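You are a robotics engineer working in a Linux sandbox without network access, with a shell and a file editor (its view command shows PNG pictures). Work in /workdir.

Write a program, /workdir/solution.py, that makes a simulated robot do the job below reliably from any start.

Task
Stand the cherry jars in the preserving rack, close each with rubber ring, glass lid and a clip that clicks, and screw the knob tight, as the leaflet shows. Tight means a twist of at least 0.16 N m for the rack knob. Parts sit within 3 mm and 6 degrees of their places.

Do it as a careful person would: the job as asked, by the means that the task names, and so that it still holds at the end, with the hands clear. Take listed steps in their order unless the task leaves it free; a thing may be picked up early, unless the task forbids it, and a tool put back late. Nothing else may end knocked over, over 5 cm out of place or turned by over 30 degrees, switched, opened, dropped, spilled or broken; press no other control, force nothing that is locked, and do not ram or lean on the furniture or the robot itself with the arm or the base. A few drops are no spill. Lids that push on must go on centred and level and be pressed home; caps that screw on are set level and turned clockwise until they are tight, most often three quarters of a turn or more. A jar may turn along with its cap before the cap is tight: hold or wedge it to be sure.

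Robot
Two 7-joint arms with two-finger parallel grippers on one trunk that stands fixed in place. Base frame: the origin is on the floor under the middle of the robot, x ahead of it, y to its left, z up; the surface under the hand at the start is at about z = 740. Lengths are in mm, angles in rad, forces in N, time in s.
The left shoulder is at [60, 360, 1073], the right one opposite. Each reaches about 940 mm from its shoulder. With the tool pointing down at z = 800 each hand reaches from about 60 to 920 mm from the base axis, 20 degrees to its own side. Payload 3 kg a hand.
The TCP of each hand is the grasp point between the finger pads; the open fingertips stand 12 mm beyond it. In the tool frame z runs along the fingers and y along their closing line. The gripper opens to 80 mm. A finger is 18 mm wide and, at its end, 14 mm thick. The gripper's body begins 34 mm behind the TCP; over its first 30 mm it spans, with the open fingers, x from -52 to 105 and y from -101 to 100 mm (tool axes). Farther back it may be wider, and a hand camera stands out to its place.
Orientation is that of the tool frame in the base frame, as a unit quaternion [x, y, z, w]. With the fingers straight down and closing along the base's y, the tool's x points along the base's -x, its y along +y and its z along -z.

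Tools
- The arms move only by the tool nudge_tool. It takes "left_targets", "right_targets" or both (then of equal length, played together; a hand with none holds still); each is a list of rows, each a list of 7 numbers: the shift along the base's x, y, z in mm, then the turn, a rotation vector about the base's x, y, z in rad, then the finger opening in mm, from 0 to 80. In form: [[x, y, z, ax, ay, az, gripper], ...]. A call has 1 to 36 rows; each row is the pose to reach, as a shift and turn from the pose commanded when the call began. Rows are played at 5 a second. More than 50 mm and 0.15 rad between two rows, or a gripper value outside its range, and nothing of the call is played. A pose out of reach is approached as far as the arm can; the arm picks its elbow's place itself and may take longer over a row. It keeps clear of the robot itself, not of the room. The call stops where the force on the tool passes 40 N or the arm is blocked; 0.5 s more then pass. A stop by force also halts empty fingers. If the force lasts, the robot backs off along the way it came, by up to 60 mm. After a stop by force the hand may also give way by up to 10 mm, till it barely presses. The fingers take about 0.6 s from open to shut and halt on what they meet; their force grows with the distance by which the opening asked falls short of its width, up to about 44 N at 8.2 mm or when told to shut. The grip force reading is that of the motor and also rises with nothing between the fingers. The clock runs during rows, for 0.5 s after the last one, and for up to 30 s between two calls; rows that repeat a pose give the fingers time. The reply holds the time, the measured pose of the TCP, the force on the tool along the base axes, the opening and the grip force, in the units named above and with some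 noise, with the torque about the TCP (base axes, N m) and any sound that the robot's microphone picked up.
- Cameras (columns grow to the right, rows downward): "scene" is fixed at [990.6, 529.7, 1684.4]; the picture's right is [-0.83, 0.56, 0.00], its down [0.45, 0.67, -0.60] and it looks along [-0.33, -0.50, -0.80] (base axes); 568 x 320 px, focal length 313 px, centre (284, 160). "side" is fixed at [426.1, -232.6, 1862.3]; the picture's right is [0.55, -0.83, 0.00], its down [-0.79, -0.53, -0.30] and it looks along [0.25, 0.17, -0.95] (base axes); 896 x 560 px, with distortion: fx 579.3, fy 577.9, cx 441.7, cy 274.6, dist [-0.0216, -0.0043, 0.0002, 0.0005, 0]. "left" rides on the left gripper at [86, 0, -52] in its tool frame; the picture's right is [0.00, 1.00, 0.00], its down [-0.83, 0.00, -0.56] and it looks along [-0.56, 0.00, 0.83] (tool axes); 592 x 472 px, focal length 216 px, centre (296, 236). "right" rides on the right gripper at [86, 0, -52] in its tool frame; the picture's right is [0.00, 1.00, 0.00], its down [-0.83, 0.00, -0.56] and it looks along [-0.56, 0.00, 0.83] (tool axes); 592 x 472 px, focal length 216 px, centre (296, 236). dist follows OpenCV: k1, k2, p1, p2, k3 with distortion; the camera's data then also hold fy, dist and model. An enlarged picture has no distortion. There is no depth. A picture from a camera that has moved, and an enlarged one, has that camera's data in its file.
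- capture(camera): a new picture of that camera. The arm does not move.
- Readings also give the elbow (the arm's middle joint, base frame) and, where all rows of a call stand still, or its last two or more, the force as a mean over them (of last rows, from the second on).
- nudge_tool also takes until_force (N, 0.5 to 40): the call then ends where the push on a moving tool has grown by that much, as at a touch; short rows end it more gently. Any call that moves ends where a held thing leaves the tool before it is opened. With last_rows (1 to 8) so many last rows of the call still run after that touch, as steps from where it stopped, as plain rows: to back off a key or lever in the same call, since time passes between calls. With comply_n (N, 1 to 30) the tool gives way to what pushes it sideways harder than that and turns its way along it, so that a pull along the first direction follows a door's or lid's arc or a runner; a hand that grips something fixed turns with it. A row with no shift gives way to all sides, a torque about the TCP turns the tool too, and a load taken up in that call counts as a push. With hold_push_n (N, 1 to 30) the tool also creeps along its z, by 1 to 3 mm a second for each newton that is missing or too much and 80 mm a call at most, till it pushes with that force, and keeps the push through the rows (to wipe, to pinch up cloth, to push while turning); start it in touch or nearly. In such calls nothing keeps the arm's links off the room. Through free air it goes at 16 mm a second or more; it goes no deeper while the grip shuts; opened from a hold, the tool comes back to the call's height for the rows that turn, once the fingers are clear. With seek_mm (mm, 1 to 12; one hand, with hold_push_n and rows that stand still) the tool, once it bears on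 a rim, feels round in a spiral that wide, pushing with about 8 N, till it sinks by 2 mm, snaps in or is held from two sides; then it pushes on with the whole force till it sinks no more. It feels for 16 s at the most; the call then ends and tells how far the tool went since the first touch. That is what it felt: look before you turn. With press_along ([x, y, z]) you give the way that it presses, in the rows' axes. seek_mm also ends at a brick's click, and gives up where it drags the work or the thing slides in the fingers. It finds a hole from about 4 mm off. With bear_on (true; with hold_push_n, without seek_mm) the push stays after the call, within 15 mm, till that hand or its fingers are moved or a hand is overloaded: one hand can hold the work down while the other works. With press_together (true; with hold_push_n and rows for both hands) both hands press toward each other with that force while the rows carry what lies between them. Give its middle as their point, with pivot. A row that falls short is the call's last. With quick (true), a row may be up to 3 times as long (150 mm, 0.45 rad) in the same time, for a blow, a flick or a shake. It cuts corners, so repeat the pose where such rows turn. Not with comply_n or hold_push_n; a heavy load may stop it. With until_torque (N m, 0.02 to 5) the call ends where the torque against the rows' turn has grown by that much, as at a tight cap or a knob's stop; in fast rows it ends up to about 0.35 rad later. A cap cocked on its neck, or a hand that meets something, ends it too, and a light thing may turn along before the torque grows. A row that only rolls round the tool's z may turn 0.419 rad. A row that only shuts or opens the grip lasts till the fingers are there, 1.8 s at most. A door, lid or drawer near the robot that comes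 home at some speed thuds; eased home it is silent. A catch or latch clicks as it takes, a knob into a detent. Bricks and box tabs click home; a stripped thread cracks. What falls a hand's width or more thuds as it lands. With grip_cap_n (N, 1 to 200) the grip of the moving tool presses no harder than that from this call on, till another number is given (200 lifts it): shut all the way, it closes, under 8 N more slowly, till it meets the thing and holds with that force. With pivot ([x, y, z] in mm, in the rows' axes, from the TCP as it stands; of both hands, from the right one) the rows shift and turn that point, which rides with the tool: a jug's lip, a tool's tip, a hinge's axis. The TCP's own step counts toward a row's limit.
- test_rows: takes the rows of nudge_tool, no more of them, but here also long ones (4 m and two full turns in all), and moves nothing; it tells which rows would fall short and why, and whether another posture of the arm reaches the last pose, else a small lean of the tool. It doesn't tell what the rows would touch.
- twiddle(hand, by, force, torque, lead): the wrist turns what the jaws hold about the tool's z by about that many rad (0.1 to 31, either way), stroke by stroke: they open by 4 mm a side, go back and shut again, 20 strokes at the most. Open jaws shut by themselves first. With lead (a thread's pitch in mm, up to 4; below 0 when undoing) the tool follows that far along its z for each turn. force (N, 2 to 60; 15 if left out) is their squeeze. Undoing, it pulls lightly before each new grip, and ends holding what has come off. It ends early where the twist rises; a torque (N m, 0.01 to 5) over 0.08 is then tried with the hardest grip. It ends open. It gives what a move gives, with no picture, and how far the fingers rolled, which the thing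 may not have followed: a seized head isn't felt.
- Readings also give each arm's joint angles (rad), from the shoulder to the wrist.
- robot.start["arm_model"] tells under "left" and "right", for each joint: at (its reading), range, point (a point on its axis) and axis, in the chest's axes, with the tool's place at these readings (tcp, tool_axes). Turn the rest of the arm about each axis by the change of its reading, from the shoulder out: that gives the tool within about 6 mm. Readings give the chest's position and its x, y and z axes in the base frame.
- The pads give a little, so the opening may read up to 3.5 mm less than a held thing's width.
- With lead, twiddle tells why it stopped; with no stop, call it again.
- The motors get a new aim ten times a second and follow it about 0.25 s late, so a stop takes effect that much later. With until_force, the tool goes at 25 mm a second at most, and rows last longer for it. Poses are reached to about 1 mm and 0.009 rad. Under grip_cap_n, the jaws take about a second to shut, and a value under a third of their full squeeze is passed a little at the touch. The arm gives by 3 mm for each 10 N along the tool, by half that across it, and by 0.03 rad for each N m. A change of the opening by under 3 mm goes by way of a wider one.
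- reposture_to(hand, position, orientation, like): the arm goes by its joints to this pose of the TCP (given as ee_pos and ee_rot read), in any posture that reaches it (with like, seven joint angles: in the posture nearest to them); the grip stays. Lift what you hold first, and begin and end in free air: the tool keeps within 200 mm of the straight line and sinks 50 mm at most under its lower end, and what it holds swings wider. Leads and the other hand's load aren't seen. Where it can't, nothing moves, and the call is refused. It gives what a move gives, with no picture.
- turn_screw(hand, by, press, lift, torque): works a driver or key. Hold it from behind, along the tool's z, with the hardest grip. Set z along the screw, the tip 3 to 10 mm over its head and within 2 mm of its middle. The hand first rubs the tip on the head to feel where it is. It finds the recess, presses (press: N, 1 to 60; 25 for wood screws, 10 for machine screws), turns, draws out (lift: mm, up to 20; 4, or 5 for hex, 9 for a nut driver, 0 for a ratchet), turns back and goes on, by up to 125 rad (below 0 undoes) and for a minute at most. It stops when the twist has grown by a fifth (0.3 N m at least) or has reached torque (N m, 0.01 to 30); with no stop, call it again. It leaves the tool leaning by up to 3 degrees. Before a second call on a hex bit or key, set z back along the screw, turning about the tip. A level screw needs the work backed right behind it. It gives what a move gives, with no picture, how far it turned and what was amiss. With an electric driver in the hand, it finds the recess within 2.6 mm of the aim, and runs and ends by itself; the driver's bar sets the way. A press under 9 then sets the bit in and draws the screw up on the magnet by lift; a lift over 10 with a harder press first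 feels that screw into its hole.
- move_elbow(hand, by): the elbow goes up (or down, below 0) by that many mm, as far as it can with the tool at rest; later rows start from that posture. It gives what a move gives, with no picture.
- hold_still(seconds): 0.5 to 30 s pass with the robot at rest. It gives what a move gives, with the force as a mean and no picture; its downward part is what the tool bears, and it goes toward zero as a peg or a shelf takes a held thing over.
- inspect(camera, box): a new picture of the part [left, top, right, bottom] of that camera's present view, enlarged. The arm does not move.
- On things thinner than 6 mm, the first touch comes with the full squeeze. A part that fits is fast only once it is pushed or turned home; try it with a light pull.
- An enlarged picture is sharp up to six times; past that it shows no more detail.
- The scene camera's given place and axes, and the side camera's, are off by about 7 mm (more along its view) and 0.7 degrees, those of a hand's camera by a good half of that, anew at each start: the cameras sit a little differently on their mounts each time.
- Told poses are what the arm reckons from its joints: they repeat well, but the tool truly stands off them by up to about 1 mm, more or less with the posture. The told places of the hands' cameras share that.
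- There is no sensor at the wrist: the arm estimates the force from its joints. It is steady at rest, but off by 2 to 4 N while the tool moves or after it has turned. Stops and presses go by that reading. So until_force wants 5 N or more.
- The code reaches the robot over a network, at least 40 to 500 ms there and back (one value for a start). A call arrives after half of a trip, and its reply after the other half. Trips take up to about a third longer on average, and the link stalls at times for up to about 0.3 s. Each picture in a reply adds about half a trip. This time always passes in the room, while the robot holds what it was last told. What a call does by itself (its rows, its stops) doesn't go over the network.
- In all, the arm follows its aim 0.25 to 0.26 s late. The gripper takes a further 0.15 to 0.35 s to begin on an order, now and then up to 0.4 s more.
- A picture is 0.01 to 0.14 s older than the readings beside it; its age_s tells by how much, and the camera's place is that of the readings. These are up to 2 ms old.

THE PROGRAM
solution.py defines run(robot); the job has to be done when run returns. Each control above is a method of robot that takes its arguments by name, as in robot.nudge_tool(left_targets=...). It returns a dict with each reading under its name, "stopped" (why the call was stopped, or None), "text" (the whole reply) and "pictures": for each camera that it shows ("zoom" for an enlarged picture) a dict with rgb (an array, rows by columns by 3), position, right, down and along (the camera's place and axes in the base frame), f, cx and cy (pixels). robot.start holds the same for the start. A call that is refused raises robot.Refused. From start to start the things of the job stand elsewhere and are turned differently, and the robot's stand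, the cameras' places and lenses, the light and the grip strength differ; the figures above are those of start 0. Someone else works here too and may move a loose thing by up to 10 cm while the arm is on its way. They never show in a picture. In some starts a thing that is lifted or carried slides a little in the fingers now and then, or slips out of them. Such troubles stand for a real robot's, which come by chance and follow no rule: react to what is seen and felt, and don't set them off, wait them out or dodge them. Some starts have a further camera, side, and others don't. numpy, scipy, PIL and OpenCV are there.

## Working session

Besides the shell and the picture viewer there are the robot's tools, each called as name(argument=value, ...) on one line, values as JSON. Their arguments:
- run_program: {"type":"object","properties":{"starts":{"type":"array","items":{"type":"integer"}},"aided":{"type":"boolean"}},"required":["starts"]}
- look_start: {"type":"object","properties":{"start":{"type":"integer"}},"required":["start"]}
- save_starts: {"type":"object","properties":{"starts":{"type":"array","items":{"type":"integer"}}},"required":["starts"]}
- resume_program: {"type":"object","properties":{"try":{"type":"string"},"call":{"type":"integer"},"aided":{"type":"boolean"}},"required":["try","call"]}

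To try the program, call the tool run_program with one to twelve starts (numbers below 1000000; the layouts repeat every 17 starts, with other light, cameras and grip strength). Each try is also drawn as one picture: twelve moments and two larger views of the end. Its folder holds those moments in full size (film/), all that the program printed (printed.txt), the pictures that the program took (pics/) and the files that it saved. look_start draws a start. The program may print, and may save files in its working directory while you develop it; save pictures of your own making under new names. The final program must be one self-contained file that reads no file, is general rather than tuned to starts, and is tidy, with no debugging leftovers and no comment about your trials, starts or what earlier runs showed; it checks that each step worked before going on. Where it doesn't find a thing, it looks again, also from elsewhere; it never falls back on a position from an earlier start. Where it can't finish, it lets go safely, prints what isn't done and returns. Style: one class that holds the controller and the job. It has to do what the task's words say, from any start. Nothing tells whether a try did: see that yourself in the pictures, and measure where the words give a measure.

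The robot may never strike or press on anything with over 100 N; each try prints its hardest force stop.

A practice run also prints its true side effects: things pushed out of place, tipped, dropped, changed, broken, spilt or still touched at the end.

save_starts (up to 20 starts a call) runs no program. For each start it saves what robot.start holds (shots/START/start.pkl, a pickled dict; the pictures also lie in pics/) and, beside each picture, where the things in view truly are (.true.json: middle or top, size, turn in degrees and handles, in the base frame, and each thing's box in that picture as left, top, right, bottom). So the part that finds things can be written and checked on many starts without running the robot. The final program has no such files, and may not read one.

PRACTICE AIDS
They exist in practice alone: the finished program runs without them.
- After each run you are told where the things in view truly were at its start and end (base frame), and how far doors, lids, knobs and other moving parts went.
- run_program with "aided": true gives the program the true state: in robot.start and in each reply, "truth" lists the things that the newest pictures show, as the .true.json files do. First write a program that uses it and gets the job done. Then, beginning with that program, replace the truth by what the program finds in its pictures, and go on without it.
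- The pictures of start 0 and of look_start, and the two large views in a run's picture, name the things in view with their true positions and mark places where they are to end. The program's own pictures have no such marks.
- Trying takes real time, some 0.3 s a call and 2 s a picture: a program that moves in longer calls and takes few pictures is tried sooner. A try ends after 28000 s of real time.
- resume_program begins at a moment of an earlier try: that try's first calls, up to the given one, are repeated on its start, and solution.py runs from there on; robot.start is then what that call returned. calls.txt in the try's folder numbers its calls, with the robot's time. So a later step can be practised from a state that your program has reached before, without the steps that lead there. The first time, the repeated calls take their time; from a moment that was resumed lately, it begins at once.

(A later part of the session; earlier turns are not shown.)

```bash
cd /workdir; awk -v a=70 -v b=110 '{if($2=="nudge"||$2=="twidd")n=$1; if(n>=a&&n<=b)print}' runs/018_start69/log.txt | grep -v "fit survey" | cut -c1-330 | head -80; grep -n "fit survey rack" runs/018_start69/log.txt | cut -c1-120 | sed -n 13,40p
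```

```text
    71 nudge 197.6 l [449.7, 560.2, 1150.4] F [1.8, 0.5, 0.7] w 69.8 0.1 J0.6 
    72 nudge 201.5 r [810.5, -106.9, 926.8] F [0.7, -0.5, -1.7] w 39.8 0.0 J0.6 
    73 nudge 203.0 r [810.5, -106.9, 912.9] F [-0.4, 1.7, 0.5] w 39.8 0.0 J0.6 
  fit pick rack_outline [74] q0.67 [ 807.  -105.1  739.9] y22.8 t0.0 d [-2.28  3.23 -0.06] [-0.   -0.   -0.92]
take rack [ 807.  -105.1  739.9] y22.8 t0.0 [ 807.  -105.1  863.9] y-0.0 t0.0
    75 nudge 206.2 r [807.3, -105.8, 913.7] F [0.3, 0.6, -1.5] w 39.8 0.1 J0.6 
    76 nudge 207.4 r [806.4, -105.1, 902.6] F [0.7, 0.8, -0.2] w 39.8 0.0 J0.6 
    77 nudge 210.3 r [807.0, -105.1, 864.0] F [0.4, -1.3, 2.2] w 39.8 0.1 J0.6 
    78 nudge 212.0 r [806.9, -104.8, 864.1] F [-1.7, -0.5, 2.8] w 9.8 39.4 J0.6 
set_down [ 749.1 -115.7  864.2] y0.1 t0.1
    79 nudge 215.1 r [808.1, -105.2, 867.6] F [-1.6, -2.5, -4.5] w 10.1 0.1 J0.6 stopped in row 4 (right hand): the force on the tool passed its limit at 40 N (the readings are from after the stop); the commanded pose is now the measured one
SETBACK 79 the right hand did not get to its goal: stopped in row 4 (right hand): the force on the tool passed its limit at 40 N (the readings are from after the stop); the commanded pose is now the measured one
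free_hand
    80 nudge 217.5 r [809.0, -107.5, 865.9] F [-0.3, -3.1, -0.5] w 29.6 0.1 J0.6 
    81 nudge 218.8 r [806.8, -105.5, 918.6] F [0.2, -0.7, -12.3] w 30.0 0.2 J0.6 
    82 nudge 220.0 r [807.2, -105.4, 927.4] F [1.0, 0.2, -13.5] w 30.0 0.1 J0.6 
survey 2
    83 nudge 223.3 r [543.3, -474.7, 1150.7] F [0.3, 0.4, -11.4] w 30.0 0.1 J0.6 
    85 nudge 225.8 r [684.4, -273.6, 1149.6] F [0.5, 0.0, -11.9] w 30.0 0.1 J0.7 
    87 nudge 228.3 r [523.3, -85.0, 1150.5] F [-0.2, 0.4, -10.5] w 30.0 0.1 J0.7 
    89 nudge 232.0 r [450.4, -560.7, 1150.3] F [-1.2, -0.4, -13.5] w 30.4 0.9 J0.9 
    90 nudge 234.0 l [544.6, 384.7, 1149.5] F [-1.2, 0.5, 1.7] w 69.8 0.0 J0.6 
    92 nudge 236.7 l [684.1, 184.5, 1150.0] F [0.7, -0.8, 2.1] w 69.8 0.1 J0.5 
    94 nudge 239.3 l [523.1, -4.9, 1149.8] F [-0.4, -0.4, 0.8] w 69.8 0.1 J0.6 
  table [838.4 -56.8 740. ] y-0.0 t0.0 leaflet [972. -24. 740.] y-4.0 t0.0 rack [ 543.8 -619.   740. ] y-8.7 t0.0
   jar [912.8 297.1 740. ] y-0.0 t0.0 [593.4 226.7 740. ] y0.0 t0.0 [697.  306.2 740. ] y0.0 t0.0 [691.3  84.9 740. ] y-0.0 t0.0
   ring [ 557.  -415.4  756. ] y1.0 t0.0
   lid [623.6   6.7 740. ] y-0.0 t0.0 [ 877.3 -274.9  740. ] y-0.0 t0.0 [ 902.7 -369.4  740. ] y0.0 t0.0 [ 731.2 -305.9  740. ] y0.0 t0.0
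   clip [513.2 286.2 740. ] y126.7 t0.0 [854.7 200.2 740. ] y104.8 t0.0 [754.7 188.7 740. ] y30.1 t0.0 [612.9 393.1 740. ] y83.5 t0.0
   knob [1132.6 -347.8  740. ] y-0.0 t0.0
pick right jar [691.3  84.9 740. ] y-0.0 t0.0 [691.3  84.9 794.5] y40.0 t0.0
    96 nudge 273.2 l [450.1, 560.5, 1150.4] F [0.4, -0.1, 1.5] w 69.8 0.1 J0.9 
    97 nudge 277.5 r [691.3, 85.0, 930.7] F [0.0, 1.0, 1.6] w 70.2 0.1 J0.8  heard: thud, thud
    98 nudge 281.8 r [691.3, 84.1, 849.5] F [1.8, -0.2, 2.6] w 70.2 0.0 J0.8 
  fit pick jar_outline [99] q0.56 [689.2  84.8 740.2] y0.0 t0.0 d [-2.13 -0.09  0.18] [-0. -0.  0.]
take jar [689.2  84.8 740.2] y0.0 t0.0 [689.2  84.8 794.7] y40.0 t0.0
    100 nudge 284.4 r [689.3, 85.1, 847.7] F [1.7, -1.7, 1.2] w 70.2 0.0 J0.8 
    101 nudge 285.5 r [688.9, 84.7, 838.0] F [-0.2, -2.8, 0.4] w 70.2 0.1 J0.8 
    102 nudge 288.5 r [689.6, 84.0, 795.1] F [-0.5, 2.1, -0.1] w 70.2 0.0 J0.8 
    103 nudge 290.4 r [689.2, 84.5, 794.8] F [-0.2, 0.9, -0.1] w 51.1 27.5 J0.8 
put_on jar 0
    104 nudge 292.5 r [689.5, 84.7, 970.2] F [0.8, 1.7, -3.1] w 51.1 27.0 J0.9 
    105 nudge 297.5 r [596.6, -580.4, 969.4] F [-0.3, 1.8, -3.1] w 51.1 27.2 J0.8 
    106 nudge 302.7 r [595.7, -580.1, 861.4] F [0.6, -0.4, -3.3] w 51.1 26.9 J0.7 
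measure_load
  fit measure_load jar_outline [107] q0.55 [ 595.5 -580.8  800.8] y-48.8 t0.7 d [-0.11 -0.44 -6.27] [-0.33 -0.29 -0.07]
find_seat jar 0
  fit find_seat rack_outline [108] q0.16 [ 543.7 -618.9  740. ] y-8.6 t0.0 d [-0.05  0.06  0.03] [-0.   -0.    0.06]
    109 nudge 307.6 r [596.8, -580.5, 856.1] F [-0.2, -1.1, -1.6] w 51.1 27.0 J0.6 
measure_load
  fit measure_load jar_outline [110] q0.56 [ 596.2 -580.6  795.2] y-48.8 t0.3 d [ 0.05 -0.11 -0.  ] [-0.11 -0.07 -0.01]
find_seat jar 0
  fit find_seat rack_outline [111] q0.17 [ 543.9 -619.1  740. ] y-8.8 t0.0 d [ 0.15 -0.12  0.01] [-0.   -0.   -0.08]
240:  fit survey rack_outline [84, 86] q0.28 [ 541.5 -620.7  740. ] y-12.0 t0.0 d [ 9.04 -6.92  0.  ] [ 0.   -0.    2.14
241:  fit survey rack_outline [84, 86] q0.29 [ 543.8 -619.   740. ] y-8.7 t0.0 d [ 9.22 -7.38  0.  ] [-0.  -0.  -9.5]
242:  fit survey rack_outline [84, 86] q0.28 [ 544.2 -617.1  740. ] y17.7 t0.0 d [ 7.92 -7.8   0.  ] [-0.   -0.    1.92]
243:  fit survey rack_outline [84, 86] q0.28 [ 546.3 -615.7  740. ] y24.8 t0.0 d [ 8.19 -9.44 -0.  ] [-0.    0.   -5.99]
244:  fit survey rack_outline [84, 86] q0.27 [ 547.2 -612.4  740. ] y37.8 t0.0 d [ 8.39 -9.62 -0.  ] [ 0.   -0.   -8.05]
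245:  fit survey rack_outline [84, 86] q0.28 [ 539.4 -620.5  740. ] y70.3 t0.0 d [-5.23 -8.56 -0.  ] [ 0.   -0.    9.51]
376:  fit survey rack_outline [138, 136] q0.25 [576.7 346.1 740. ] y-48.3 t0.0 d [-6.68  6.16 -0.  ] [ 0.   -0.   -2.66]
377:  fit survey rack_outline [138, 136] q0.26 [574.5 348.1 740. ] y-23.8 t0.0 d [-7.79  8.25 -0.  ] [ 0.   -0.    6.84]
378:  fit survey rack_outline [138, 136] q0.25 [577.1 346.4 740. ] y-17.2 t0.0 d [-2.41  9.   -0.  ] [-0.    0.   -1.52]
379:  fit survey rack_outline [138, 136] q0.25 [577.9 338.2 740. ] y6.9 t0.0 d [ 0.92  1.11 -0.  ] [-0.   -0.    7.61]
380:  fit survey rack_outline [138, 136] q0.24 [577.4 341.4 740. ] y5.9 t0.0 d [ 1.47  4.14 -0.  ] [-0.   -0.   -8.43]
381:  fit survey rack_outline [138, 136] q0.26 [578.8 341.3 740. ] y38.5 t0.0 d [ 3.68  2.78 -0.  ] [-0.   -0.    9.22]
470:  fit survey rack_outline [144, 142] q0.26 [575.8 345.3 740. ] y-51.1 t0.0 d [1.27 3.08 0.  ] [-0.   -0.    9.75]
471:  fit survey rack_outline [144, 142] q0.27 [574.8 346.4 740. ] y-39.2 t0.0 d [0.62 2.7  0.  ] [-0.   -0.    6.61]
472:  fit survey rack_outline [144, 142] q0.28 [573.1 351.8 740. ] y-24.4 t0.0 d [-2.97  6.26  0.  ] [ 0.  -0.   6.4]
473:  fit survey rack_outline [144, 142] q0.28 [575.8 352.3 740. ] y-18.8 t0.0 d [ 1.17  7.95 -0.  ] [ 0.    0.   -3.01]
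474:  fit survey rack_outline [144, 142] q0.27 [576.8 344.4 740. ] y2.1 t0.0 d [ 4.34 -0.46  0.  ] [-0.   -0.    2.92]
475:  fit survey rack_outline [144, 142] q0.28 [575.8 341.9 740. ] y10.2 t0.0 d [ 2.46 -3.79 -0.  ] [-0.   -0.   -3.91]
565:  fit survey rack_outline [163, 165] q0.23 [515.3 306.9 740. ] y-69.4 t0.0 d [-6.62  8.41 -0.  ] [-0.  0. -8.]
566:  fit survey rack_outline [163, 165] q0.25 [516.2 299.3 740. ] y-53.6 t0.0 d [ 1.93  5.21 -0.  ] [ 0.    0.   -7.16]
567:  fit survey rack_outline [163, 165] q0.23 [517.1 288.5 740. ] y-33.3 t0.0 d [ 9.65 -4.22  0.  ] [-0.  -0.  -1.9]
568:  fit survey rack_outline [163, 165] q0.24 [505.5 288.1 740. ] y-9.1 t0.0 d [ -2.79 -10.16  -0.  ] [ 0.   -0.    7.3
569:  fit survey rack_outline [163, 165] q0.24 [500.9 285.9 740. ] y3.6 t0.0 d [ -9.94 -11.42  -0.  ] [-0.    0.    4.99
570:  fit survey rack_outline [163, 165] q0.24 [517.9 305.7 740. ] y20.0 t0.0 d [8.64 6.71 0.  ] [ 0.   -0.    6.42]
659:  fit survey rack_outline [171, 169] q0.26 [574.2 342.2 740. ] y-82.7 t0.0 d [0.21 0.78 0.  ] [ 0.   -0.    7.93]
660:  fit survey rack_outline [171, 169] q0.26 [578.2 342.9 740. ] y-75.0 t0.0 d [ 0.67  4.76 -0.  ] [ 0.  -0.   0.6]
661:  fit survey rack_outline [171, 169] q0.26 [577.8 343.1 740. ] y-50.5 t0.0 d [1.52 4.14 0.  ] [ 0.   -0.   10.07]
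662:  fit survey rack_outline [171, 169] q0.26 [577.  344.3 740. ] y-47.1 t0.0 d [ 1.13  3.89 -0.  ] [ 0.    0.   -1.52]
```

```bash
cd /workdir/dev; cat job.py | sed -n 1,360p
```

```text
# ---------------------------------------------------------------------------------------- the job

def least_effort(ways):
    return min((effort for effort, _ in ways), default=math.inf)


class Canner:
    """Moves the two hands, finds the parts with the hand cameras and does the leaflet's steps.

    A step that goes wrong raises RuntimeError; the hand then frees itself, the table is looked over again
    and the step is repeated.
    """

    def __init__(self, robot):
        self.robot, self.reading = robot, robot.start
        self.aim = {hand: self.tool(hand) for hand in SIDES}
        self.opening = {hand: 80.0 for hand in SIDES}
        self.told_mount = {hand: inv(self.tool(hand)) @ camera_pose(robot.start['pictures'][hand]) for hand in SIDES}
        self.mount = dict(self.told_mount)
        self.wood = {hand: np.array([0.2, -0.3], np.float32) for hand in SIDES}
        self.hand = 'left'            # the hand at work; the other one is parked
        self.load = None              # what that hand holds: its kind and its pose in the tool's frame
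        self.table = self.leaflet = self.rack = None
        self.board = []               # places along the rails of the rings' board
        self.loose = {kind: [] for kind in (*STEPS, *LYING)}
        self.layers = [0, 0, 0, 0]    # how many of the steps are done at each seat
        self.tight = False
        self.goal = None              # the tool pose that the present step is after
        self.failed = []              # such poses of steps that went wrong
        self.doubted = []             # places where a part was thought to be but could not be taken

    # ------------------------------------------------------------------ moving

    def tool(self, hand=None):
        hand = hand or self.hand
        return pose(self.reading[hand + '_ee_pos'], Rotation.from_quat(self.reading[hand + '_ee_rot']).as_rotvec())

    def width(self):
        return self.reading[self.hand + '_grip_width']

    def nudge(self, rows, **options):
        """Plays rows with the working hand. Tells whether they ran to their end."""
        self.reading = self.robot.nudge_tool(**{self.hand + '_targets': [[float(v) for v in row] for row in rows]}, **options)
        if self.reading['stopped']:
            self.aim[self.hand] = self.tool()
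        return not self.reading['stopped']

    def move(self, target, step=45.0, guard=None):
        """Goes straight to a pose, or as far as a touch of guard newtons. Tells whether it got there."""
        hand, start = self.hand, self.aim[self.hand]
        turn = swing(hand, start, target)
        turn = abs(turn) + angle_between(upright(0, 0, 0, turn) @ start, target)
        count = math.ceil(max(norm(target[:3, 3] - start[:3, 3]) / step, turn / 0.13, 1))
        if count > 20:
            return self.move(between(hand, start, target, 0.5), step, guard) and self.move(target, step, guard)
        way = [between(hand, start, target, (i + 1) / count) for i in range(count)] + [target]
        if not self.nudge([[*(at[:3, 3] - start[:3, 3]), *turn_of(at @ inv(start)), self.opening[hand]] for at in way],
                          **({'until_force': guard} if guard else {})):
            return False
        # Small misses are mostly play in the joints, so only half of one is carried into the next move.
        reached = self.tool()
        miss = norm(reached[:3, 3] - target[:3, 3]) + 100 * angle_between(target, reached)
        self.aim[hand] = between(hand, target, reached, 0.5) if miss < 5.5 else reached
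        return miss < 13

    def go(self, target, step=45.0, guard=None):
        if not self.move(target, step, guard):
            raise RuntimeError(f"the {self.hand} hand did not get to its goal: {self.reading['stopped'] or 'out of reach'}")

    def grip(self, opening, force=None):
        self.opening[self.hand] = opening
        return self.nudge([[0, 0, 0, 0, 0, 0, opening]] * 2, **({'grip_cap_n': force} if force else {}))

    def bulk(self):
        """Points on the hand and its load, in the tool's frame."""
        held = [moved(self.load.place, hull_of(self.load.kind))] if self.load else []
        return np.vstack([HAND_BODY, finger_points(80), *held])

    def above(self, tool):
        """The pose over this one at which the hand and its load pass over the parts."""
        return raised(tool, max(0.0, CLEAR - moved(tool, self.bulk())[:, 2].min()))

    def rise(self):
        for _ in range(6):
            if self.above(self.tool())[2, 3] < self.tool()[2, 3] + 6:
                return
            if not self.move(self.above(self.aim[self.hand]), 30) and self.reading['stopped']:
                break
        raise RuntimeError(f"the {self.hand} hand did not get clear: {self.reading['stopped'] or 'out of reach'}")

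    def travel(self, target):
        """Goes up and across to above a pose, round the front of the leaflet if that is in the way."""
        self.rise()
        start, end, bulk = self.aim[self.hand], self.above(target), self.bulk()
        for back in (0, 60, 120, 180, 240):
            turns = [pose((-np.clip(at[0, 3] - 450, 0, back), 0, 0)) @ at for at in (start, end)]
            way = [between(self.hand, *turns, share) for share in np.linspace(0, 1, 25)]
            if self.leaflet is None or min(self.leaflet_gap(moved(at, bulk)) for at in way) > 20:
                break
        for at in (turns if back else []) + [end]:
            self.go(at, 35 if self.load else 45)

    def wound_up(self):
        """Whether the arm's first and third joints have drifted against each other, which costs reach and accuracy."""
        angles = self.reading[self.hand + '_joint angles']
        return abs(angles[0] - angles[2]) > 1.2

    def park(self):
        hand = self.hand
        self.travel(hand_pose(450, 560 * SIDES[hand], 1150))
        if self.wound_up():
            self.reading = self.robot.reposture_to(hand=hand, position=self.reading[hand + '_ee_pos'], orientation=self.reading[hand + '_ee_rot'],
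                                                   like=self.robot.start[hand + '_joint angles'])
            self.aim[hand] = self.tool()

    def use(self, hand):
        if hand != self.hand or self.wound_up():
            self.park()
            self.hand = hand

    # ------------------------------------------------------------------ looking

    def look(self, points=None):
        """A picture from the working hand's camera, enlarged around some points if they are given."""
        if points is None:
            picture = self.robot.capture(camera=self.hand)['pictures'][self.hand]
        else:
            whole = self.robot.start['pictures'][self.hand]
            size = np.array(whole['rgb'].shape[1::-1])
            lens = Record(camera=self.tool() @ self.mount[self.hand], f=whole['f'], centre=np.array([whole['cx'], whole['cy']]))
            pixels = np.clip(project(lens, points), 0, size)
            half = size / 2 * np.clip(((np.ptp(pixels, axis=0) + 8) / size).max(), 0.17, 0.98)
            middle = np.clip((pixels.min(0) + pixels.max(0)) / 2, half, size - half)
            picture = self.robot.inspect(camera=self.hand, box=[int(v) for v in (*(middle - half), *(middle + half))])['pictures']['zoom']
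        tool = camera_pose(picture) @ inv(self.told_mount[self.hand])
        view = Record(rgb=picture['rgb'], f=picture['f'], centre=np.array([picture['cx'], picture['cy']]) - 0.5, tool=tool,
                      camera=tool @ self.mount[self.hand], opening=self.width(), clear=np.zeros(picture['rgb'].shape[:2], np.float32))
        view.clear[4:-4, 4:-4] = 1
        develop(view, self.wood[self.hand])
        return view

    def look_at(self, kind, place, margin):
        view = self.look(np.vstack([moved(place, hull_of(kind)) + shift for shift in circle(margin, 0, 4)]))
        hide_gripper(view)
        return view

    def calibrate(self):
        """Finds where the camera truly sits on the hand from how it shows the fingers."""
        views = []
        for opening in (14, 70):
            self.grip(opening)
            views.append(self.look(moved(self.tool(), box((-15, 15), (-opening / 2 - 28, opening / 2 + 28), (-12, 22)))))
            views[-1].camera, views[-1].opening = self.mount[self.hand], opening
        _, fingers = fit(views, finger_outline, np.eye(4), (15, 15, 15, 0, 0, 0))
        match, fingers = fit(views, finger_outline, fingers, (1, 1, 1, 0.008, 0.008, 0.008), tries=1)
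        if match < 0.45:
            raise RuntimeError(f'the {self.hand} camera does not show the fingers')
        self.mount[self.hand] = inv(fingers) @ self.mount[self.hand]

    def overview(self, hand, shift):
        """Pictures of the table from high above, developed with the table's colour as they show it."""
        self.use(hand)
        views, spots, shades = [], patch((480, 900), (-450, 450), TABLE, 8), []
        for x, y in STATIONS:
            self.travel(hand_pose(x + shift[0], y * SIDES[hand] + shift[1], 1150, 0, 0.2))
            if self.mount[hand] is self.told_mount[hand]:
                self.calibrate()
            views.append(self.look())
            hide_gripper(views[-1])
            pixels = project(views[-1], spots)[None]
            shades.append(chroma(sample(views[-1].rgb, pixels))[sample(views[-1].clear, pixels) > 0.99])
        self.wood[hand] = np.median(np.vstack(shades), 0)
        for view in views:
            develop(view, self.wood[hand])
        return views

    def survey(self, attempt):
        """Finds the table, the leaflet, the rack and the loose parts. Each attempt looks from other places."""
        shift = (0, 0) if attempt == 0 else 45 * np.array([math.cos(2.4 * attempt), math.sin(2.4 * attempt)])
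        hands = sorted(SIDES, key=lambda hand: hand != self.hand)
        self.map_table([view for hand in hands for view in self.overview(hand, shift)], disturbed=attempt > 0)

    def map_table(self, views, disturbed):
        def best(kind, low, high):
            found = search(views, kind, low, high, 1)
            if not found:
                raise RuntimeError(f'the {kind} is not in sight')
            return found[0][1]

        self.leaflet = best('leaflet', (600, -450), (1150, 450))
        for view in views:
            hide(view, LEAFLET * [1, 1.06, 1], self.leaflet)
        self.table = fit(views, table_outline, upright(760, 0, TABLE), (220, 220, 0, 0, 0, 0))[1]
        low, high = self.table[:2, 3] - TABLE_HALF + 25, self.table[:2, 3] + TABLE_HALF - 25
        self.find_rack(views, best('rack', low, high))
        for view in views:
            view.clear *= covered(view, 0.98 * TABLE_TOP, self.table)
            hide(view, np.vstack([circle(102, 0), circle(102 if any(self.layers) else 50, 110 if any(self.layers) else 17)]), self.rack)
            hide(view, np.vstack([circle(9, 0), circle(9, 150)]), self.rack)
        self.find_parts(views, low, high, disturbed)

    def find_rack(self, views, near):
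        views = nearest(views, near, 2)
        yaw = 0.0 if self.rack is None else yaw_of(self.rack)
        self.rack = max((fit(views, rack_outline, upright(*near[:3, 3], yaw + turn), (8, 8, 0, 0, 0, 0.14), tries=1)
                         for turn in np.radians(range(-37, 45, 15))), key=lambda item: item[0])[1]

    def find_parts(self, views, low, high, disturbed):
        """Notes the likeliest places in an area for as many parts as are still to be fitted. Disturbed ones may have toppled."""
        self.loose, taken = {kind: [] for kind in self.loose}, [(self.rack, 100)]
        free = lambda place: self.leaflet_gap([place[:3, 3]]) > 20 and all(apart(place, other) > room for other, room in taken)
        for kind in ('lid', 'ring', 'jar', 'clip', 'knob'):
            wanted, found = len(self.open_seats(kind)), []
            forms = [(kind, RAILS)] * (kind == 'ring') + [(form, 0) for form in (forms_of(kind) if disturbed else [kind])]
            for form, foot in forms if wanted else ():
                for score, place in [item for item in search(views, form, low, high, 20, foot) if free(item[1])][:wanted + 5]:
                    near = nearest(views, place, 3)
                    match, place = fit(near, OUTLINES[form], place, (10, 12, 0, 0, 0, 0.2 * (form == 'clip' or form in LYING)), tries=2)
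                    if match + 0.25 * score > PARTS[kind].match:
                        doubts = sum(apart(place, other) < 20 for other in self.doubted) + 0.1 * (form in LYING)
                        found.append((match + 0.25 * score - 0.2 * doubts, toward_tab(near[0], place) if kind == 'ring' else place, form))
            for _, place, form in sorted(found, key=lambda item: -item[0]):
                if wanted and free(place):
                    self.loose[form].append(place)
                    taken.append((place, PARTS[kind].radius + 12))
                    wanted -= 1
        row = list(filter(on_rails, self.loose['ring']))
        if len(row) >= 2 and not self.board:
            along = np.linalg.svd([place[:2, 3] - row[0][:2, 3] for place in row])[2][0]
            self.board = [upright(*place[:3, 3], math.atan2(-along[0], along[1])) for place in row]

    def find_part(self, kind, place):
        """Measures a loose part from close by and puts its place right. Returns the kind that it proves to be."""
        view, form = self.look_at(kind, place, 16), kind
        match, found = fit([view], OUTLINES[kind], place, (12, 12, 2.5, 0, 0, {'clip': 0.25, 'knob': 0.4, 'rack': 0.05}.get(kind, 0)))
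        if kind in LYING or match < PARTS[kind].match and len(forms_of(kind)) > 1:
            _, found, form = recognise([view], forms_of(kind), place)
            match, found = fit([view], OUTLINES[form], found, (4, 4, 0.5, 0, 0, 0.1))
        if match < PARTS[kind].match:
            self.doubted.append(place)
            raise RuntimeError(f'the {kind} is not where it was seen')
        place[:] = toward_tab(view, found) if kind == 'ring' else found
        if form != kind:
            self.forget(kind, place)
            self.loose[form].append(place)
        return form

    def forget(self, kind, place):
        if kind in self.loose:
            self.loose[kind] = [other for other in self.loose[kind] if other is not place]

    def measure_load(self):
        """Finds how the part sits in the fingers now, as it may have slid. Tells whether the picture showed that."""
        self.check_load()
        kind = self.load.kind
        view = self.look_at(kind, self.tool() @ self.load.place, 10)
        place = view.tool @ self.load.place
        pivot = inv(place) @ upright(*moved(view.tool, (0, 0, 6)), yaw_of(view.tool))
        spread = (4, 0.5, 8, 0.09, 0.15, 0.02) if kind in ('ring', 'lid') else (1, 0.5, 9, 0.005, 0.01, 0.02)
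        match, found = fit([view], OUTLINES[kind], place, spread, pivot)
        if match >= PARTS[kind].match:
            self.load.place = inv(view.tool) @ found
        return match >= PARTS[kind].match

    def find_seat(self, kind, seat):
        """Measures the seat under the load, by the rack or by what is already there. Tells whether it is in sight."""
        below = STEPS[STEPS.index(kind) - 1] if kind in ('ring', 'lid', 'clip') else 'rack'
        self.rack[2, 3] = TABLE
        place = self.rack if below == 'rack' else self.seat_pose(below, seat)
        if below == 'rack':
            view = self.look(moved(self.seat_pose(kind, seat), circle(85 if kind == 'jar' else 38, 0)))
            hide_gripper(view)
        else:
            view = self.look_at(below, place, 14)
        hide(view, hull_of(kind) * [1.05, 1.05, 1], view.tool @ self.load.place)
        spread = (9, 9, 0.5, 0, 0, 0.05) if kind == 'jar' else (9, 9, 2.5, 0, 0, 0)
        match, found = fit([view], OUTLINES['stud' if kind == 'knob' else below], place, spread)
        if match >= PARTS[below].match:
            self.rack = found @ inv(place) @ self.rack
        return match >= PARTS[below].match

    def find_fitted(self, kind, seat):
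        """Lifts the empty hand off a seat and looks at the part there. Returns its pose, and whether that is its place."""
        part, place, yaw = PARTS[kind], self.seat_pose(kind, seat), yaw_of(self.aim[self.hand])
        expected = upright(*place[:3, 3], yaw + np.pi / 2)
        lean, turn = 0.16 * (kind in ('ring', 'lid')), {'clip': 0.15, 'knob': 0.4}.get(kind, 0)
        for height in (18, 45, 75):
            self.go(raised(self.hold_pose(kind, place, yaw), part.height - part.tips + height), guard=12)
            view = self.look_at(kind, place, 14)
            for over in (0, 6, 12):
                match, found = fit([view], OUTLINES[kind], raised(expected, over), (6, 6, 4, lean, lean, turn))
                if match >= part.match + 0.08:
                    return found, apart(found, place) < 4.5 and found[2, 3] < place[2, 3] + 2.2 and tilt_of(found) < 0.06
        raise RuntimeError(f'the {kind} is not on its seat')

    # ------------------------------------------------------------------ planning

    def open_seats(self, kind):
        if kind == 'knob':
            return [] if self.tight else [0]
        return [seat for seat, layers in enumerate(self.layers) if layers <= STEPS.index(kind)]

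    def seat_pose(self, kind, seat, rack=None):
        rack = self.rack if rack is None else rack
        return raised(rack if kind == 'knob' else rack @ pose(SEATS[seat]), PARTS[kind].seated)

    def pillars(self, without=None, layers=None, rack=None):
        """Upright cylinders (x, y, radius, top) around all things but one, with the rack as it is or as it might be."""
        rack, things = self.rack if rack is None else rack, [(place, 48, 0) for place in self.board]
        if rack is not without:
            things += [(rack, 100, 17), (rack, 8, 147)]
            things += [(rack @ pose(seat), 30, STACK[count]) for seat, count in zip(SEATS, layers or self.layers)]
        for kind, places in self.loose.items():
            spots, radius = ([-23, 0, 23], 12) if kind == 'clip' else ([0], PARTS[kind].radius)
            things += [(place @ pose((x, 0, 0)), radius, PARTS[kind].height) for place in places for x in spots if place is not without]
        return np.array([(*place[:2, 3], radius, place[2, 3] + height) for place, radius, height in things]).reshape(-1, 4)

    def leaflet_gap(self, points):
        x, y, z = moved(inv(self.leaflet), points).T
        return np.max([LEAFLET_SLOPE * z - x, np.abs(y) - LEAFLET[:, 1].max(), z - LEAFLET[:, 2].max()], 0).min()

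    def gap(self, points, pillars):
        beside = norm(points[:, None, :2] - pillars[:, :2], axis=2) - pillars[:, 2]
        return min(np.hypot(beside.clip(0), (points[:, 2:] - pillars[:, 3]).clip(0)).min(initial=999), self.leaflet_gap(points))

    def effort(self, hand, tool, opening, pillars, slack=0):
        """How awkward a pose is for a hand, or infinity if it is out of reach or too near something.

        The arm's reach and room are only estimates; slack is by how much a pose may strain them.
        """
        back = shoulder(hand) - moved(tool, (0, 0, -207))
        across = np.cross(back, tool[:3, 2]) / norm(np.cross(back, tool[:3, 2]))
        arm = back - 88 * np.cross(tool[:3, 2], across)
        stretch, turn = norm(arm), twist(hand, tool)
        if stretch > 708 + slack or norm(back[:2]) < 280 or not -3.35 < turn * SIDES[hand] < 1.8:
            return math.inf
        body, forearm = moved(tool, HAND_BODY), shoulder(hand) - arm + FOREARM[:, :2] @ [arm / stretch, across]
        hand_gap, table_gap = self.gap(np.vstack([body, moved(tool, finger_points(opening))]), pillars), body[:, 2].min() - TABLE - 5
        arm_gap = min(self.gap(forearm, pillars), forearm[:, 2].min() - TABLE) - 52
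        strain = max(0, stretch - 708, (3 - arm_gap) / 1.5)
        if min(hand_gap, table_gap) < 3 or strain > slack:
            return math.inf
        failures = sum(apart(tool, other) < 25 and angle_between(tool, other) < 0.3 for other in self.failed)
        return (10 * turn ** 2 + 100 * tilt_of(tool) + 0.15 * sum(max(0, 22 - gap) ** 2 for gap in (min(hand_gap, arm_gap), table_gap))
                + 0.4 * max(0, stretch - 670) + 50 * strain + 40 * failures)

    def ranked(self, hand, tools, opening, pillars, slack=0):
        ways = [(self.effort(hand, tool, opening, pillars, slack), tool) for tool in tools]
        return sorted((way for way in ways if way[0] < math.inf), key=lambda way: way[0])

    def hold_pose(self, kind, place, yaw, pitch=0.0):
        """The tool's pose when it grips an upright part, with the middle of the fingertips' pads on the part's axis."""
        height = PARTS[kind].tips + 6 * math.cos(pitch) + 7 * abs(math.sin(pitch))
        return hand_pose(*place[:2, 3], place[2, 3] + height, yaw, pitch) @ pose((0, 0, -6))

    def grasps(self, hand, kind, place, any_way=False, layers=None):
        """The ways (effort, tool pose) to grip a part: those from which it can be fitted or stood up, or any way at all."""
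        yaw, pillars, pitches = yaw_of(place), self.pillars(place, layers), (0,)
        if kind in LYING:
            yaws, pitches = yaw + np.radians([180] + [0] * any_way), (LYING[kind].lean,)
```

```bash
cd /workdir/dev; cat job.py | sed -n 360,700p; cat hooks.py
```

```text
            yaws, pitches = yaw + np.radians([180] + [0] * any_way), (LYING[kind].lean,)
            place = place @ pose((LYING[kind].ahead, 0, 0))
        elif kind == 'clip':
            yaws = yaw + np.radians([90, 270] + [0, 180] * any_way)
        elif kind == 'knob':
            yaws = yaw + np.radians(range(0, 360, 15 if any_way else 45))
        elif kind == 'ring':
            # One finger comes down beside the tab, and both outside the rails.
            tab = wrapped(yaw - yaw_of(self.board[0]), np.pi) if on_rails(place) and self.board else None
            turns = [-0.65, 0.65] if tab is None else [side * 0.49 - tab / 2 for side in (-1, 1) if side * tab < 0.08]
            yaws = [yaw + turn + side * np.pi / 2 for turn in turns for side in (-1, 1)]
            pillars = pillars if tab is None else pillars[pillars[:, 3] > TABLE + RAILS + 8]
        else:
            yaws = np.radians(range(0, 360, 10))
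        if any_way:
            pitches = (0, -0.12, -0.22, -0.3, -0.36, -0.44, -0.54, -0.64, 0.2, 0.35, 0.45, 0.55, 0.65)
        tools = [self.hold_pose(kind, place, yaw, pitch) for yaw in yaws for pitch in pitches]
        return self.ranked(hand, tools, PARTS[kind].opening, pillars, slack=8 * any_way)

    def fittings(self, hand, kind, seat, rack=None):
        """The ways (effort, tool pose) to hold a part at its seat. Clips all lie the same way, clear of the rings' tabs."""
        place = self.seat_pose(kind, seat, rack)
        turns = {'ring': (90, 270), 'clip': (0, 180)}.get(kind, (0, 90, 180, 270))
        tools = [self.hold_pose(kind, place, yaw_of(place) + math.radians(turn)) for turn in turns]
        layers = [count * (kind == 'knob' or other != seat) for other, count in enumerate(self.layers)]
        return self.ranked(hand, tools, PARTS[kind].width + 8, self.pillars(None, layers, rack))

    def in_reach(self, rack, spare):
        """Whether some hand can do the open work at each seat of a rack that stands there, give or take spare mm."""
        return all(any(self.fittings(hand, kind, seat, pose((shift, 0, 0)) @ rack) for hand in SIDES)
                   for kind in STEPS for seat in self.open_seats(kind) for shift in {spare, -spare})

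    def plan(self, kind):
        """The best (hand, part, grasp, seat) by which one hand can take a part to its seat, or None."""
        seats = {hand: {seat: ways[0][0] for seat in self.open_seats(kind) if (ways := self.fittings(hand, kind, seat))} for hand in SIDES}
        parts = {hand: {i: ways[0] for i, place in enumerate(self.loose[kind]) if (ways := self.grasps(hand, kind, place))} for hand in SIDES}
        choices = []
        for hand, other in itertools.permutations(SIDES):
            for (seat, seat_effort), (i, (effort, grasp)) in itertools.product(seats[hand].items(), parts[hand].items()):
                # What only this hand can do comes first, and far seats before the near ones that would hide them.
                cost = effort + 0.3 * seat_effort + 60 * (seat in seats[other]) + 30 * (i in parts[other]) + 15 * (hand != self.hand)
                choices.append((cost - 0.3 * self.seat_pose(kind, seat)[0, 3], hand, self.loose[kind][i], grasp, seat))
        return min(choices, key=lambda choice: choice[0])[1:] if choices else None

    def find_spot(self, hand, kind, held, origin, drawback=lambda place: 0):
        """The tool's pose to stand a part, held like this, on a free spot that is near, handy and of little drawback, or None."""
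        spots = moved(self.table, patch(*zip(-TABLE_HALF + 110, TABLE_HALF - 110), 0, 20))
        pillars, room = self.pillars(origin), PARTS[kind].radius + (15 if kind == 'rack' else 35)
        spots = spots[(norm(spots[:, None, :2] - pillars[:, :2], axis=2) - pillars[:, 2] > room).all(1)]
        detours = 0.25 * norm(spots[:, :2] - origin[:2, 3], axis=1)
        turns = [yaw_of(origin)] if kind == 'rack' else np.radians(range(0, 360, 20))
        least, best = math.inf, None
        for detour, spot in sorted(zip(detours, spots), key=lambda item: item[0]):
            if detour + 100 * tilt_of(held) < least and self.leaflet_gap([spot]) > room:
                for effort, tool in self.ranked(hand, [upright(*spot, turn) @ inv(held) for turn in turns], PARTS[kind].opening, pillars)[:2]:
                    if detour + effort < least and (cost := detour + effort + drawback(tool @ held)) < least:
                        least, best = cost, tool
        return best

    # ------------------------------------------------------------------ handling

    def pick(self, hand, kind, place, grasp, any_way=False):
        """Looks at a part from just above it and grips it, unless the look calls for another grasp. Tells whether it did."""
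        over = PARTS[kind].height - PARTS[kind].tips + 14
        self.use(hand)
        self.goal, self.opening[hand] = grasp, PARTS[kind].opening
        self.travel(grasp)
        self.go(raised(grasp, over), guard=10)
        if self.find_part(kind, place) != kind:
            return False
        tools = [tool for _, tool in self.grasps(hand, kind, place, any_way)
                 if abs(tilt_of(tool) - tilt_of(grasp)) < 0.005 and angle_between(tool, grasp) < 0.4]
        if tools:
            self.take(kind, place, min(tools, key=lambda tool: angle_between(tool, grasp)))
        return bool(tools)

    def take(self, kind, place, grasp):
        """Lowers the open fingers round a part, shuts them and checks the grip."""
        part = PARTS[kind]
        over = part.height - part.tips + 4
        self.go(raised(grasp, over + 10))
        self.go(raised(grasp, over))
        if self.move(grasp, over / 9.5, guard=8):
            self.aim[self.hand] = grasp
        short = self.tool()[2, 3] - grasp[2, 3]
        if short > 4:
            raise RuntimeError(f'the fingers met something on their way round the {kind}')
        if short > 1:                 # the tips rest on what the part lies on, and must be free to slide
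            self.go(raised(self.tool(), 0.8))
        if not self.grip(0, part.force):
            self.grip(0)              # a part that shifts as the fingers meet it can end the first call early
        if abs(self.width() - part.width) > 3:
            raise RuntimeError(f'the fingers did not close on the {kind}')
        # The fingers have centred the part between them, and squared it up if it is long.
        skew = wrapped(yaw_of(place) - yaw_of(self.tool()), np.pi / 2) * (kind == 'clip' or kind in LYING)
        self.load = Record(kind=kind, place=inv(self.tool()) @ place @ upright(0, 0, 0, -skew))
        self.load.place[1, 3] = 0
        self.forget(kind, place)

    def check_load(self):
        if self.width() < PARTS[self.load.kind].width - 5:
            kind, self.load = self.load.kind, None
            raise RuntimeError(f'the {kind} has left the fingers')

    def holding(self, place, yaw):
        """The tool's pose, turned to yaw, that has its load level at a place."""
        turn = yaw_of(self.tool() @ self.load.place) - yaw_of(self.tool())
        return upright(*place[:3, 3], yaw + turn) @ inv(self.load.place)

    def release(self):
        """Lets go of the load and returns its pose."""
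        place, self.load = self.tool() @ self.load.place, None
        self.grip(self.width() + 10)
        return place

    def set_down(self, tool):
        """Stands the load on the table and returns its pose there."""
        kind, spot, yaw, self.goal = self.load.kind, tool @ self.load.place, yaw_of(tool), tool
        if kind == 'rack':
            self.go(raised(self.tool(), 10), 4)
            self.go(raised(self.holding(spot, yaw), 10), 12, guard=15)
        else:
            self.travel(tool)
            self.go(raised(tool, 45), guard=10)
            self.measure_load()
            self.go(raised(self.holding(spot, yaw), 15), guard=10)
        self.check_load()
        self.move(raised(self.holding(spot, yaw), -3), 2, guard=16 if kind == 'rack' else 6)
        place = self.release()
        self.rise()
        return upright(*place[:2, 3], TABLE, yaw_of(place))

    def fetch(self, kind, places, drawback):
        """Brings one of some parts to a spot of little drawback."""
        ways = [(*way, hand, place) for hand in SIDES for place in places for way in self.grasps(hand, kind, place, any_way=True)[:2]]
        for _, grasp, hand, place in sorted(ways, key=lambda way: way[0]):
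            if self.find_spot(hand, kind, inv(grasp) @ place, place, drawback) is not None:
                break
        else:
            self.doubted += places
            raise RuntimeError(f'no {kind} is where a hand can take it' if places else f'no loose {kind} is in sight')
        if self.pick(hand, kind, place, grasp, any_way=True):
            self.put_aside(place, drawback)

    def put_aside(self, place, drawback=lambda place: 0):
        """Sets the load, which came from place, on a spot of little drawback and puts place right."""
        kind = self.load.kind
        tool = self.find_spot(self.hand, kind, self.load.place, place, drawback)
        if tool is None:
            raise RuntimeError(f'there is no free spot for the {kind}')
        place[:] = self.set_down(tool)
        if kind in self.loose:
            self.loose[kind].append(place)

    def stand_up(self, kind, place):
        """Turns a lying part upright, or first brings it to where that can be done."""
        ways = [(*way, hand) for hand in SIDES for way in self.grasps(hand, kind, place)]
        if not ways:
            return self.fetch(kind, [place], lambda place: least_effort(way for hand in SIDES for way in self.grasps(hand, kind, place)))
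        _, grasp, hand = min(ways, key=lambda way: way[0])
        if self.pick(hand, kind, place, grasp):
            self.load = Record(kind=LYING[kind].standing, place=self.load.place @ toppled(kind))
            self.put_aside(place)

    def put_on(self, kind, seat):
        """Brings the load onto its seat, once the camera has shown where both are."""
        part, ways = PARTS[kind], self.fittings(self.hand, kind, seat)
        if not ways:
            raise RuntimeError(f'the seat for the {kind} is out of reach')
        self.goal = ways[0][1]
        at = lambda height: raised(self.holding(self.seat_pose(kind, seat), yaw_of(self.goal)), height - part.seated)
        self.travel(at(part.rim + 40))
        for over in (25, 35, 20, 45) if kind == 'knob' else (50, 38, 62, 45):
            self.check_load()
            self.go(at(part.rim + over), guard=10)
            if self.measure_load() and self.find_seat(kind, seat):
                if self.move(at(part.rim + 14), guard=10) and self.ease_home(at(part.seated)):
                    return
                self.go(raised(self.tool(), 15))
        raise RuntimeError(f'the {kind} does not go onto its seat')

    def ease_home(self, target):
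        """Lowers the load gently to a tool pose; if it catches on an edge, tries the spots around. Tells whether it went home."""
        kind, part = self.load.kind, PARTS[self.load.kind]
        for offset in (*np.zeros((2, 3)), *circle(1.6, 0, 3), *-circle(1.6, 0, 3)):
            spot = pose(offset) @ target
            if not self.move(raised(spot, part.rim + 5 - part.seated), guard=10):
                break
            self.move(raised(spot, -3), 2.5, guard=20 if kind == 'clip' else 7)
            self.check_load()
            lowest = min((self.tool() @ self.load.place)[2, 3], moved(self.tool(), (0, 0, 12))[2])
            if lowest < self.rack[2, 3] + part.home:
                return kind != 'clip' or 'snap' in self.reading['text']
        return False

    def screw_tight(self):
        """Turns the knob till it resists with well over the twist that counts as tight."""
        self.load = None
        for _ in range(7):
            self.reading = self.robot.twiddle(hand=self.hand, by=31, force=15, torque=0.3, lead=1.25)
            self.aim[self.hand], self.opening[self.hand] = self.tool(), max(self.width(), 48)
            if 'torque asked' in (self.reading['stopped'] or ''):
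                return
        raise RuntimeError('the knob does not get tight')

    def free_hand(self):
        """Stands what the hand holds on the table, or else opens it, and lifts it clear."""
        if self.load and self.load.kind != 'rack' and self.grip(0) and self.width() > PARTS[self.load.kind].width - 5:
            self.rise()
            tool = self.find_spot(self.hand, self.load.kind, self.load.place, self.tool() @ self.load.place)
            if tool is not None:
                self.set_down(tool)
        self.load = None
        if self.opening[self.hand] == 0:
            self.grip(min(80, max(self.width() + 8, 30)))
        self.rise()

    # ------------------------------------------------------------------ the steps

    def bring_near(self, kind, places):
        """Moves one of these parts to where a hand that reaches its seat can take it, even beside a full rack."""
        hands = [hand for hand in SIDES if any(self.fittings(hand, kind, seat) for seat in self.open_seats(kind))]
        self.fetch(kind, places, lambda place: least_effort(way for hand in hands for way in self.grasps(hand, kind, place, layers=FULL)))

    def gets_shut_in(self, kind, place):
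        """Whether a part will be much harder to take once the rack is full."""
        now, then = (least_effort(way for hand in SIDES for way in self.grasps(hand, kind, place, True, layers))
                     for layers in (self.layers, FULL))
        return then > max(now + 25, 60)

    def deliver(self, kind, seat):
        """Fits the load and lets go of it. Tells whether it did, or else the part slipped out over its seat."""
        try:
            self.put_on(kind, seat)
        except RuntimeError:
            if self.width() > PARTS[kind].width - 5 or apart(self.tool(), self.seat_pose(kind, seat)) > 20:
                raise
            self.load = None
            self.grip(PARTS[kind].opening)
            return False
        if kind == 'knob':
            self.screw_tight()
        else:
            self.release()
        return True

    def install(self, kind, seat):
        """Puts the load on its seat and makes sure that it sits there; what lies askew is taken up and put on again."""
        for _ in range(3):
            delivered = self.deliver(kind, seat)
            if delivered and kind == 'clip':      # its click has told
                return
            place, seated = self.find_fitted(kind, seat)
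            if seated and (delivered or kind in ('jar', 'ring', 'lid')):
                return
            if delivered and kind == 'knob':
                break
            # The fingertips go down to the part's lower side, but stay above what lies under it.
            sunk = PARTS[kind].radius * abs(place[:3, 2] @ self.tool()[:3, 1])
            foot = max(place[2, 3] - sunk, self.seat_pose(kind, seat)[2, 3] + 2)
            self.grip(PARTS[kind].opening)
            self.take(kind, place, self.hold_pose(kind, upright(*place[:2, 3], foot), yaw_of(self.tool())))
        raise RuntimeError(f'the {kind} does not sit in its place')

    def advance(self, kind):
        """Fits one more part of a kind, or brings the rack or a part to where that can be done."""
        for fallen in LYING:
            if self.loose[fallen]:
                return self.stand_up(fallen, self.loose[fallen][0])
        if not self.in_reach(self.rack, 0 if any(self.layers) else 6):
            suits = lambda rack: all(apart(rack, place) > 180 for place in self.board) and self.in_reach(rack, 12)
            return self.fetch('rack', [self.rack], lambda rack: 0 if suits(rack) else math.inf)
        for later in () if any(self.layers) else ('jar', 'lid', 'clip', 'knob'):
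            for place in self.loose[later]:
                if self.gets_shut_in(later, place):
                    return self.bring_near(later, [place])
        choice = self.plan(kind)
        if choice is None:
            return self.bring_near(kind, self.loose[kind])
        hand, place, grasp, seat = choice
        if self.pick(hand, kind, place, grasp):
            self.install(kind, seat)
            if kind == 'knob':
                self.tight = True
            else:
                self.layers[seat] += 1

    def clear_hands(self):
        """Leaves both hands empty and parked high beside the table's middle."""
        self.free_hand()
        for self.hand in sorted(SIDES, key=lambda hand: hand != self.hand):
            self.go(raised(self.aim[self.hand], max(0.0, min(100.0, 1150 - self.tool()[2, 3]))))
            self.park()

    def run(self):
        troubles, surveyed = [], False
        for _ in range(80):
            try:
                if not surveyed:
                    if self.table is None:
                        self.clear_hands()
                    self.free_hand()
                    self.survey(len(troubles))
                    surveyed = True
                self.advance(STEPS[min(self.layers)])
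            except (RuntimeError, self.robot.Refused) as error:
                self.setback(troubles, error)
                surveyed = False
            if self.tight or len(troubles) > 14:
                break
        for _ in range(3):
            try:
                self.clear_hands()
                break
            except (RuntimeError, self.robot.Refused) as error:
                self.setback(troubles, error)
        if not self.tight:
            left = ', '.join(f'{len(self.open_seats(kind))} x {kind}' for kind in STEPS if self.open_seats(kind))
            print('Not done:', left, *troubles[-1:], sep='\n')

    def setback(self, troubles, error):
        troubles.append(str(error))
        if self.goal is not None:
            self.failed.append(self.goal)
        self.goal = None


def run(robot):
    Canner(robot).run()


# ======================================================================= development hooks
import pickle, time, traceback
np.set_printoptions(suppress=True, precision=2, linewidth=250)
_LOG = open('log.txt', 'w'); _REC = []; _S = Record(n=0, pic=0, job=None, truth=None, last={})
def _p(*a): print(*a, file=_LOG, flush=True)
def _f(m): return f"{m[:3, 3].round(1)} y{math.degrees(yaw_of(m)):.1f} t{math.degrees(tilt_of(m)):.1f}"
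class _Robot:
    def __init__(s, r): s.r = r; s.start = r.start; s.Refused = r.Refused
    def __getattr__(s, name):
        def call(**kw):
            r = getattr(s.r, name)(**kw); _S.n += 1
            if r.get('truth'): _S.truth = r['truth']
            if name in ('capture', 'inspect'): _S.pic = _S.n
            else:
                h = _S.job.hand
                extra = [l for l in r['text'].split('\n') if not l.startswith(('left_', 'right_', 'chest', 't:', 'truth', 'stopped', 'stops so far', 'left joints allow', 'right joints allow')) and l]
                _p('   ', _S.n, name[:5], r['t'], h[0], r[h + '_ee_pos'], 'F', r[h + '_contact_force'], 'w', r[h + '_grip_width'], r[h + '_gripper_force'], 'J%.1f' % (r[h + '_joint angles'][0] - r[h + '_joint angles'][2]), r['stopped'] or '', *[e[:150] for e in extra])
            return r
        return call
_fit0, _look0 = fit, Canner.look
def _look(self, points=None):
    v = _look0(self, points); v.n = _S.pic; v.hand = self.hand; v.truth = _S.truth; _S.truth = None
    _REC.append(dict(what='look', n=v.n, hand=self.hand, f=v.f, centre=v.centre, tool=v.tool, camera=v.camera, opening=v.opening, wood=self.wood[self.hand], truth=v.truth, stack=list(_STACK),
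                     load=self.load and (self.load.kind, self.load.place.copy()), layers=list(self.layers), png=cv2.imencode('.jpg', v.rgb, [1, 97, cv2.IMWRITE_JPEG_SAMPLING_FACTOR, cv2.IMWRITE_JPEG_SAMPLING_FACTOR_444])[1].tobytes()))
    return v
Canner.look = _look
def fit(views, outline, place, spread, *a, **k):
    q, P = _fit0(views, outline, place, spread, *a, **k); d = inv(place) @ P
    if spread[0] == 18: return q, P
    _REC.append(dict(what='fit', n=[v.n for v in views], outline=_name(outline), place=place.copy(), spread=spread, args=a, q=q, found=P.copy(), stack=list(_STACK), clear=[np.packbits(v.clear > .5) for v in views] and None))
    _p('  fit', _STACK[-1], _name(outline), [v.n for v in views], f'q{q:.2f}', _f(P), 'd', d[:3, 3], np.degrees(turn_of(d)))
    return q, P
_STACK = []
_name = lambda o: getattr(o, '__name__', None) or o.args[0]
def _wrap(name):
    f = getattr(Canner, name)
    def g(self, *a, **k):
        _STACK.append(name); _p(name, *[_f(x) if isinstance(x, np.ndarray) and x.shape == (4, 4) else x for x in a if isinstance(x, (str, int, np.ndarray))])
        try: r = f(self, *a, **k)
        finally: _STACK.pop()
        if name == 'survey':
            _p('  table', _f(self.table), 'leaflet', _f(self.leaflet), 'rack', _f(self.rack))
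            for kind, l in self.loose.items(): (l or kind in STEPS) and _p('  ', kind, *map(_f, l))
        if name == 'take' and EXTRA:
            _STACK.append('gripped'); self.look_at(self.load.kind, self.tool() @ self.load.place, 8); _STACK.pop()
        return r
    setattr(Canner, name, g)
EXTRA = False
for _n in ('calibrate', 'survey', 'pick', 'take', 'measure_load', 'set_down', 'fetch', 'find_seat', 'put_on', 'screw_tight', 'find_fitted', 'free_hand', 'stand_up'): _wrap(_n)
_rec0 = recognise
def recognise(views, kinds, place):
    r = _rec0(views, kinds, place); _p('  fit', _STACK[-1], 'recognise', r[2], f'q{r[0]:.2f}', _f(r[1])); return r
_sb = Canner.setback
def _setback(self, t, e): _p('SETBACK', _S.n, e); print('setback', _S.n, str(e)[:110]); _sb(self, t, e)
Canner.setback = _setback
def run(robot):
    t = time.time(); _S.job = Canner(_Robot(robot))
    try: _S.job.run()
    except BaseException: _p('CRASH', traceback.format_exc()); print('CRASH'); raise
    finally:
        _p('END', _S.job.layers, _S.job.tight, 'calls', _S.n, 'sim', _S.job.reading['t'], 'real', round(time.time() - t)); pickle.dump(_REC, open('rec.pkl', 'wb'))
```

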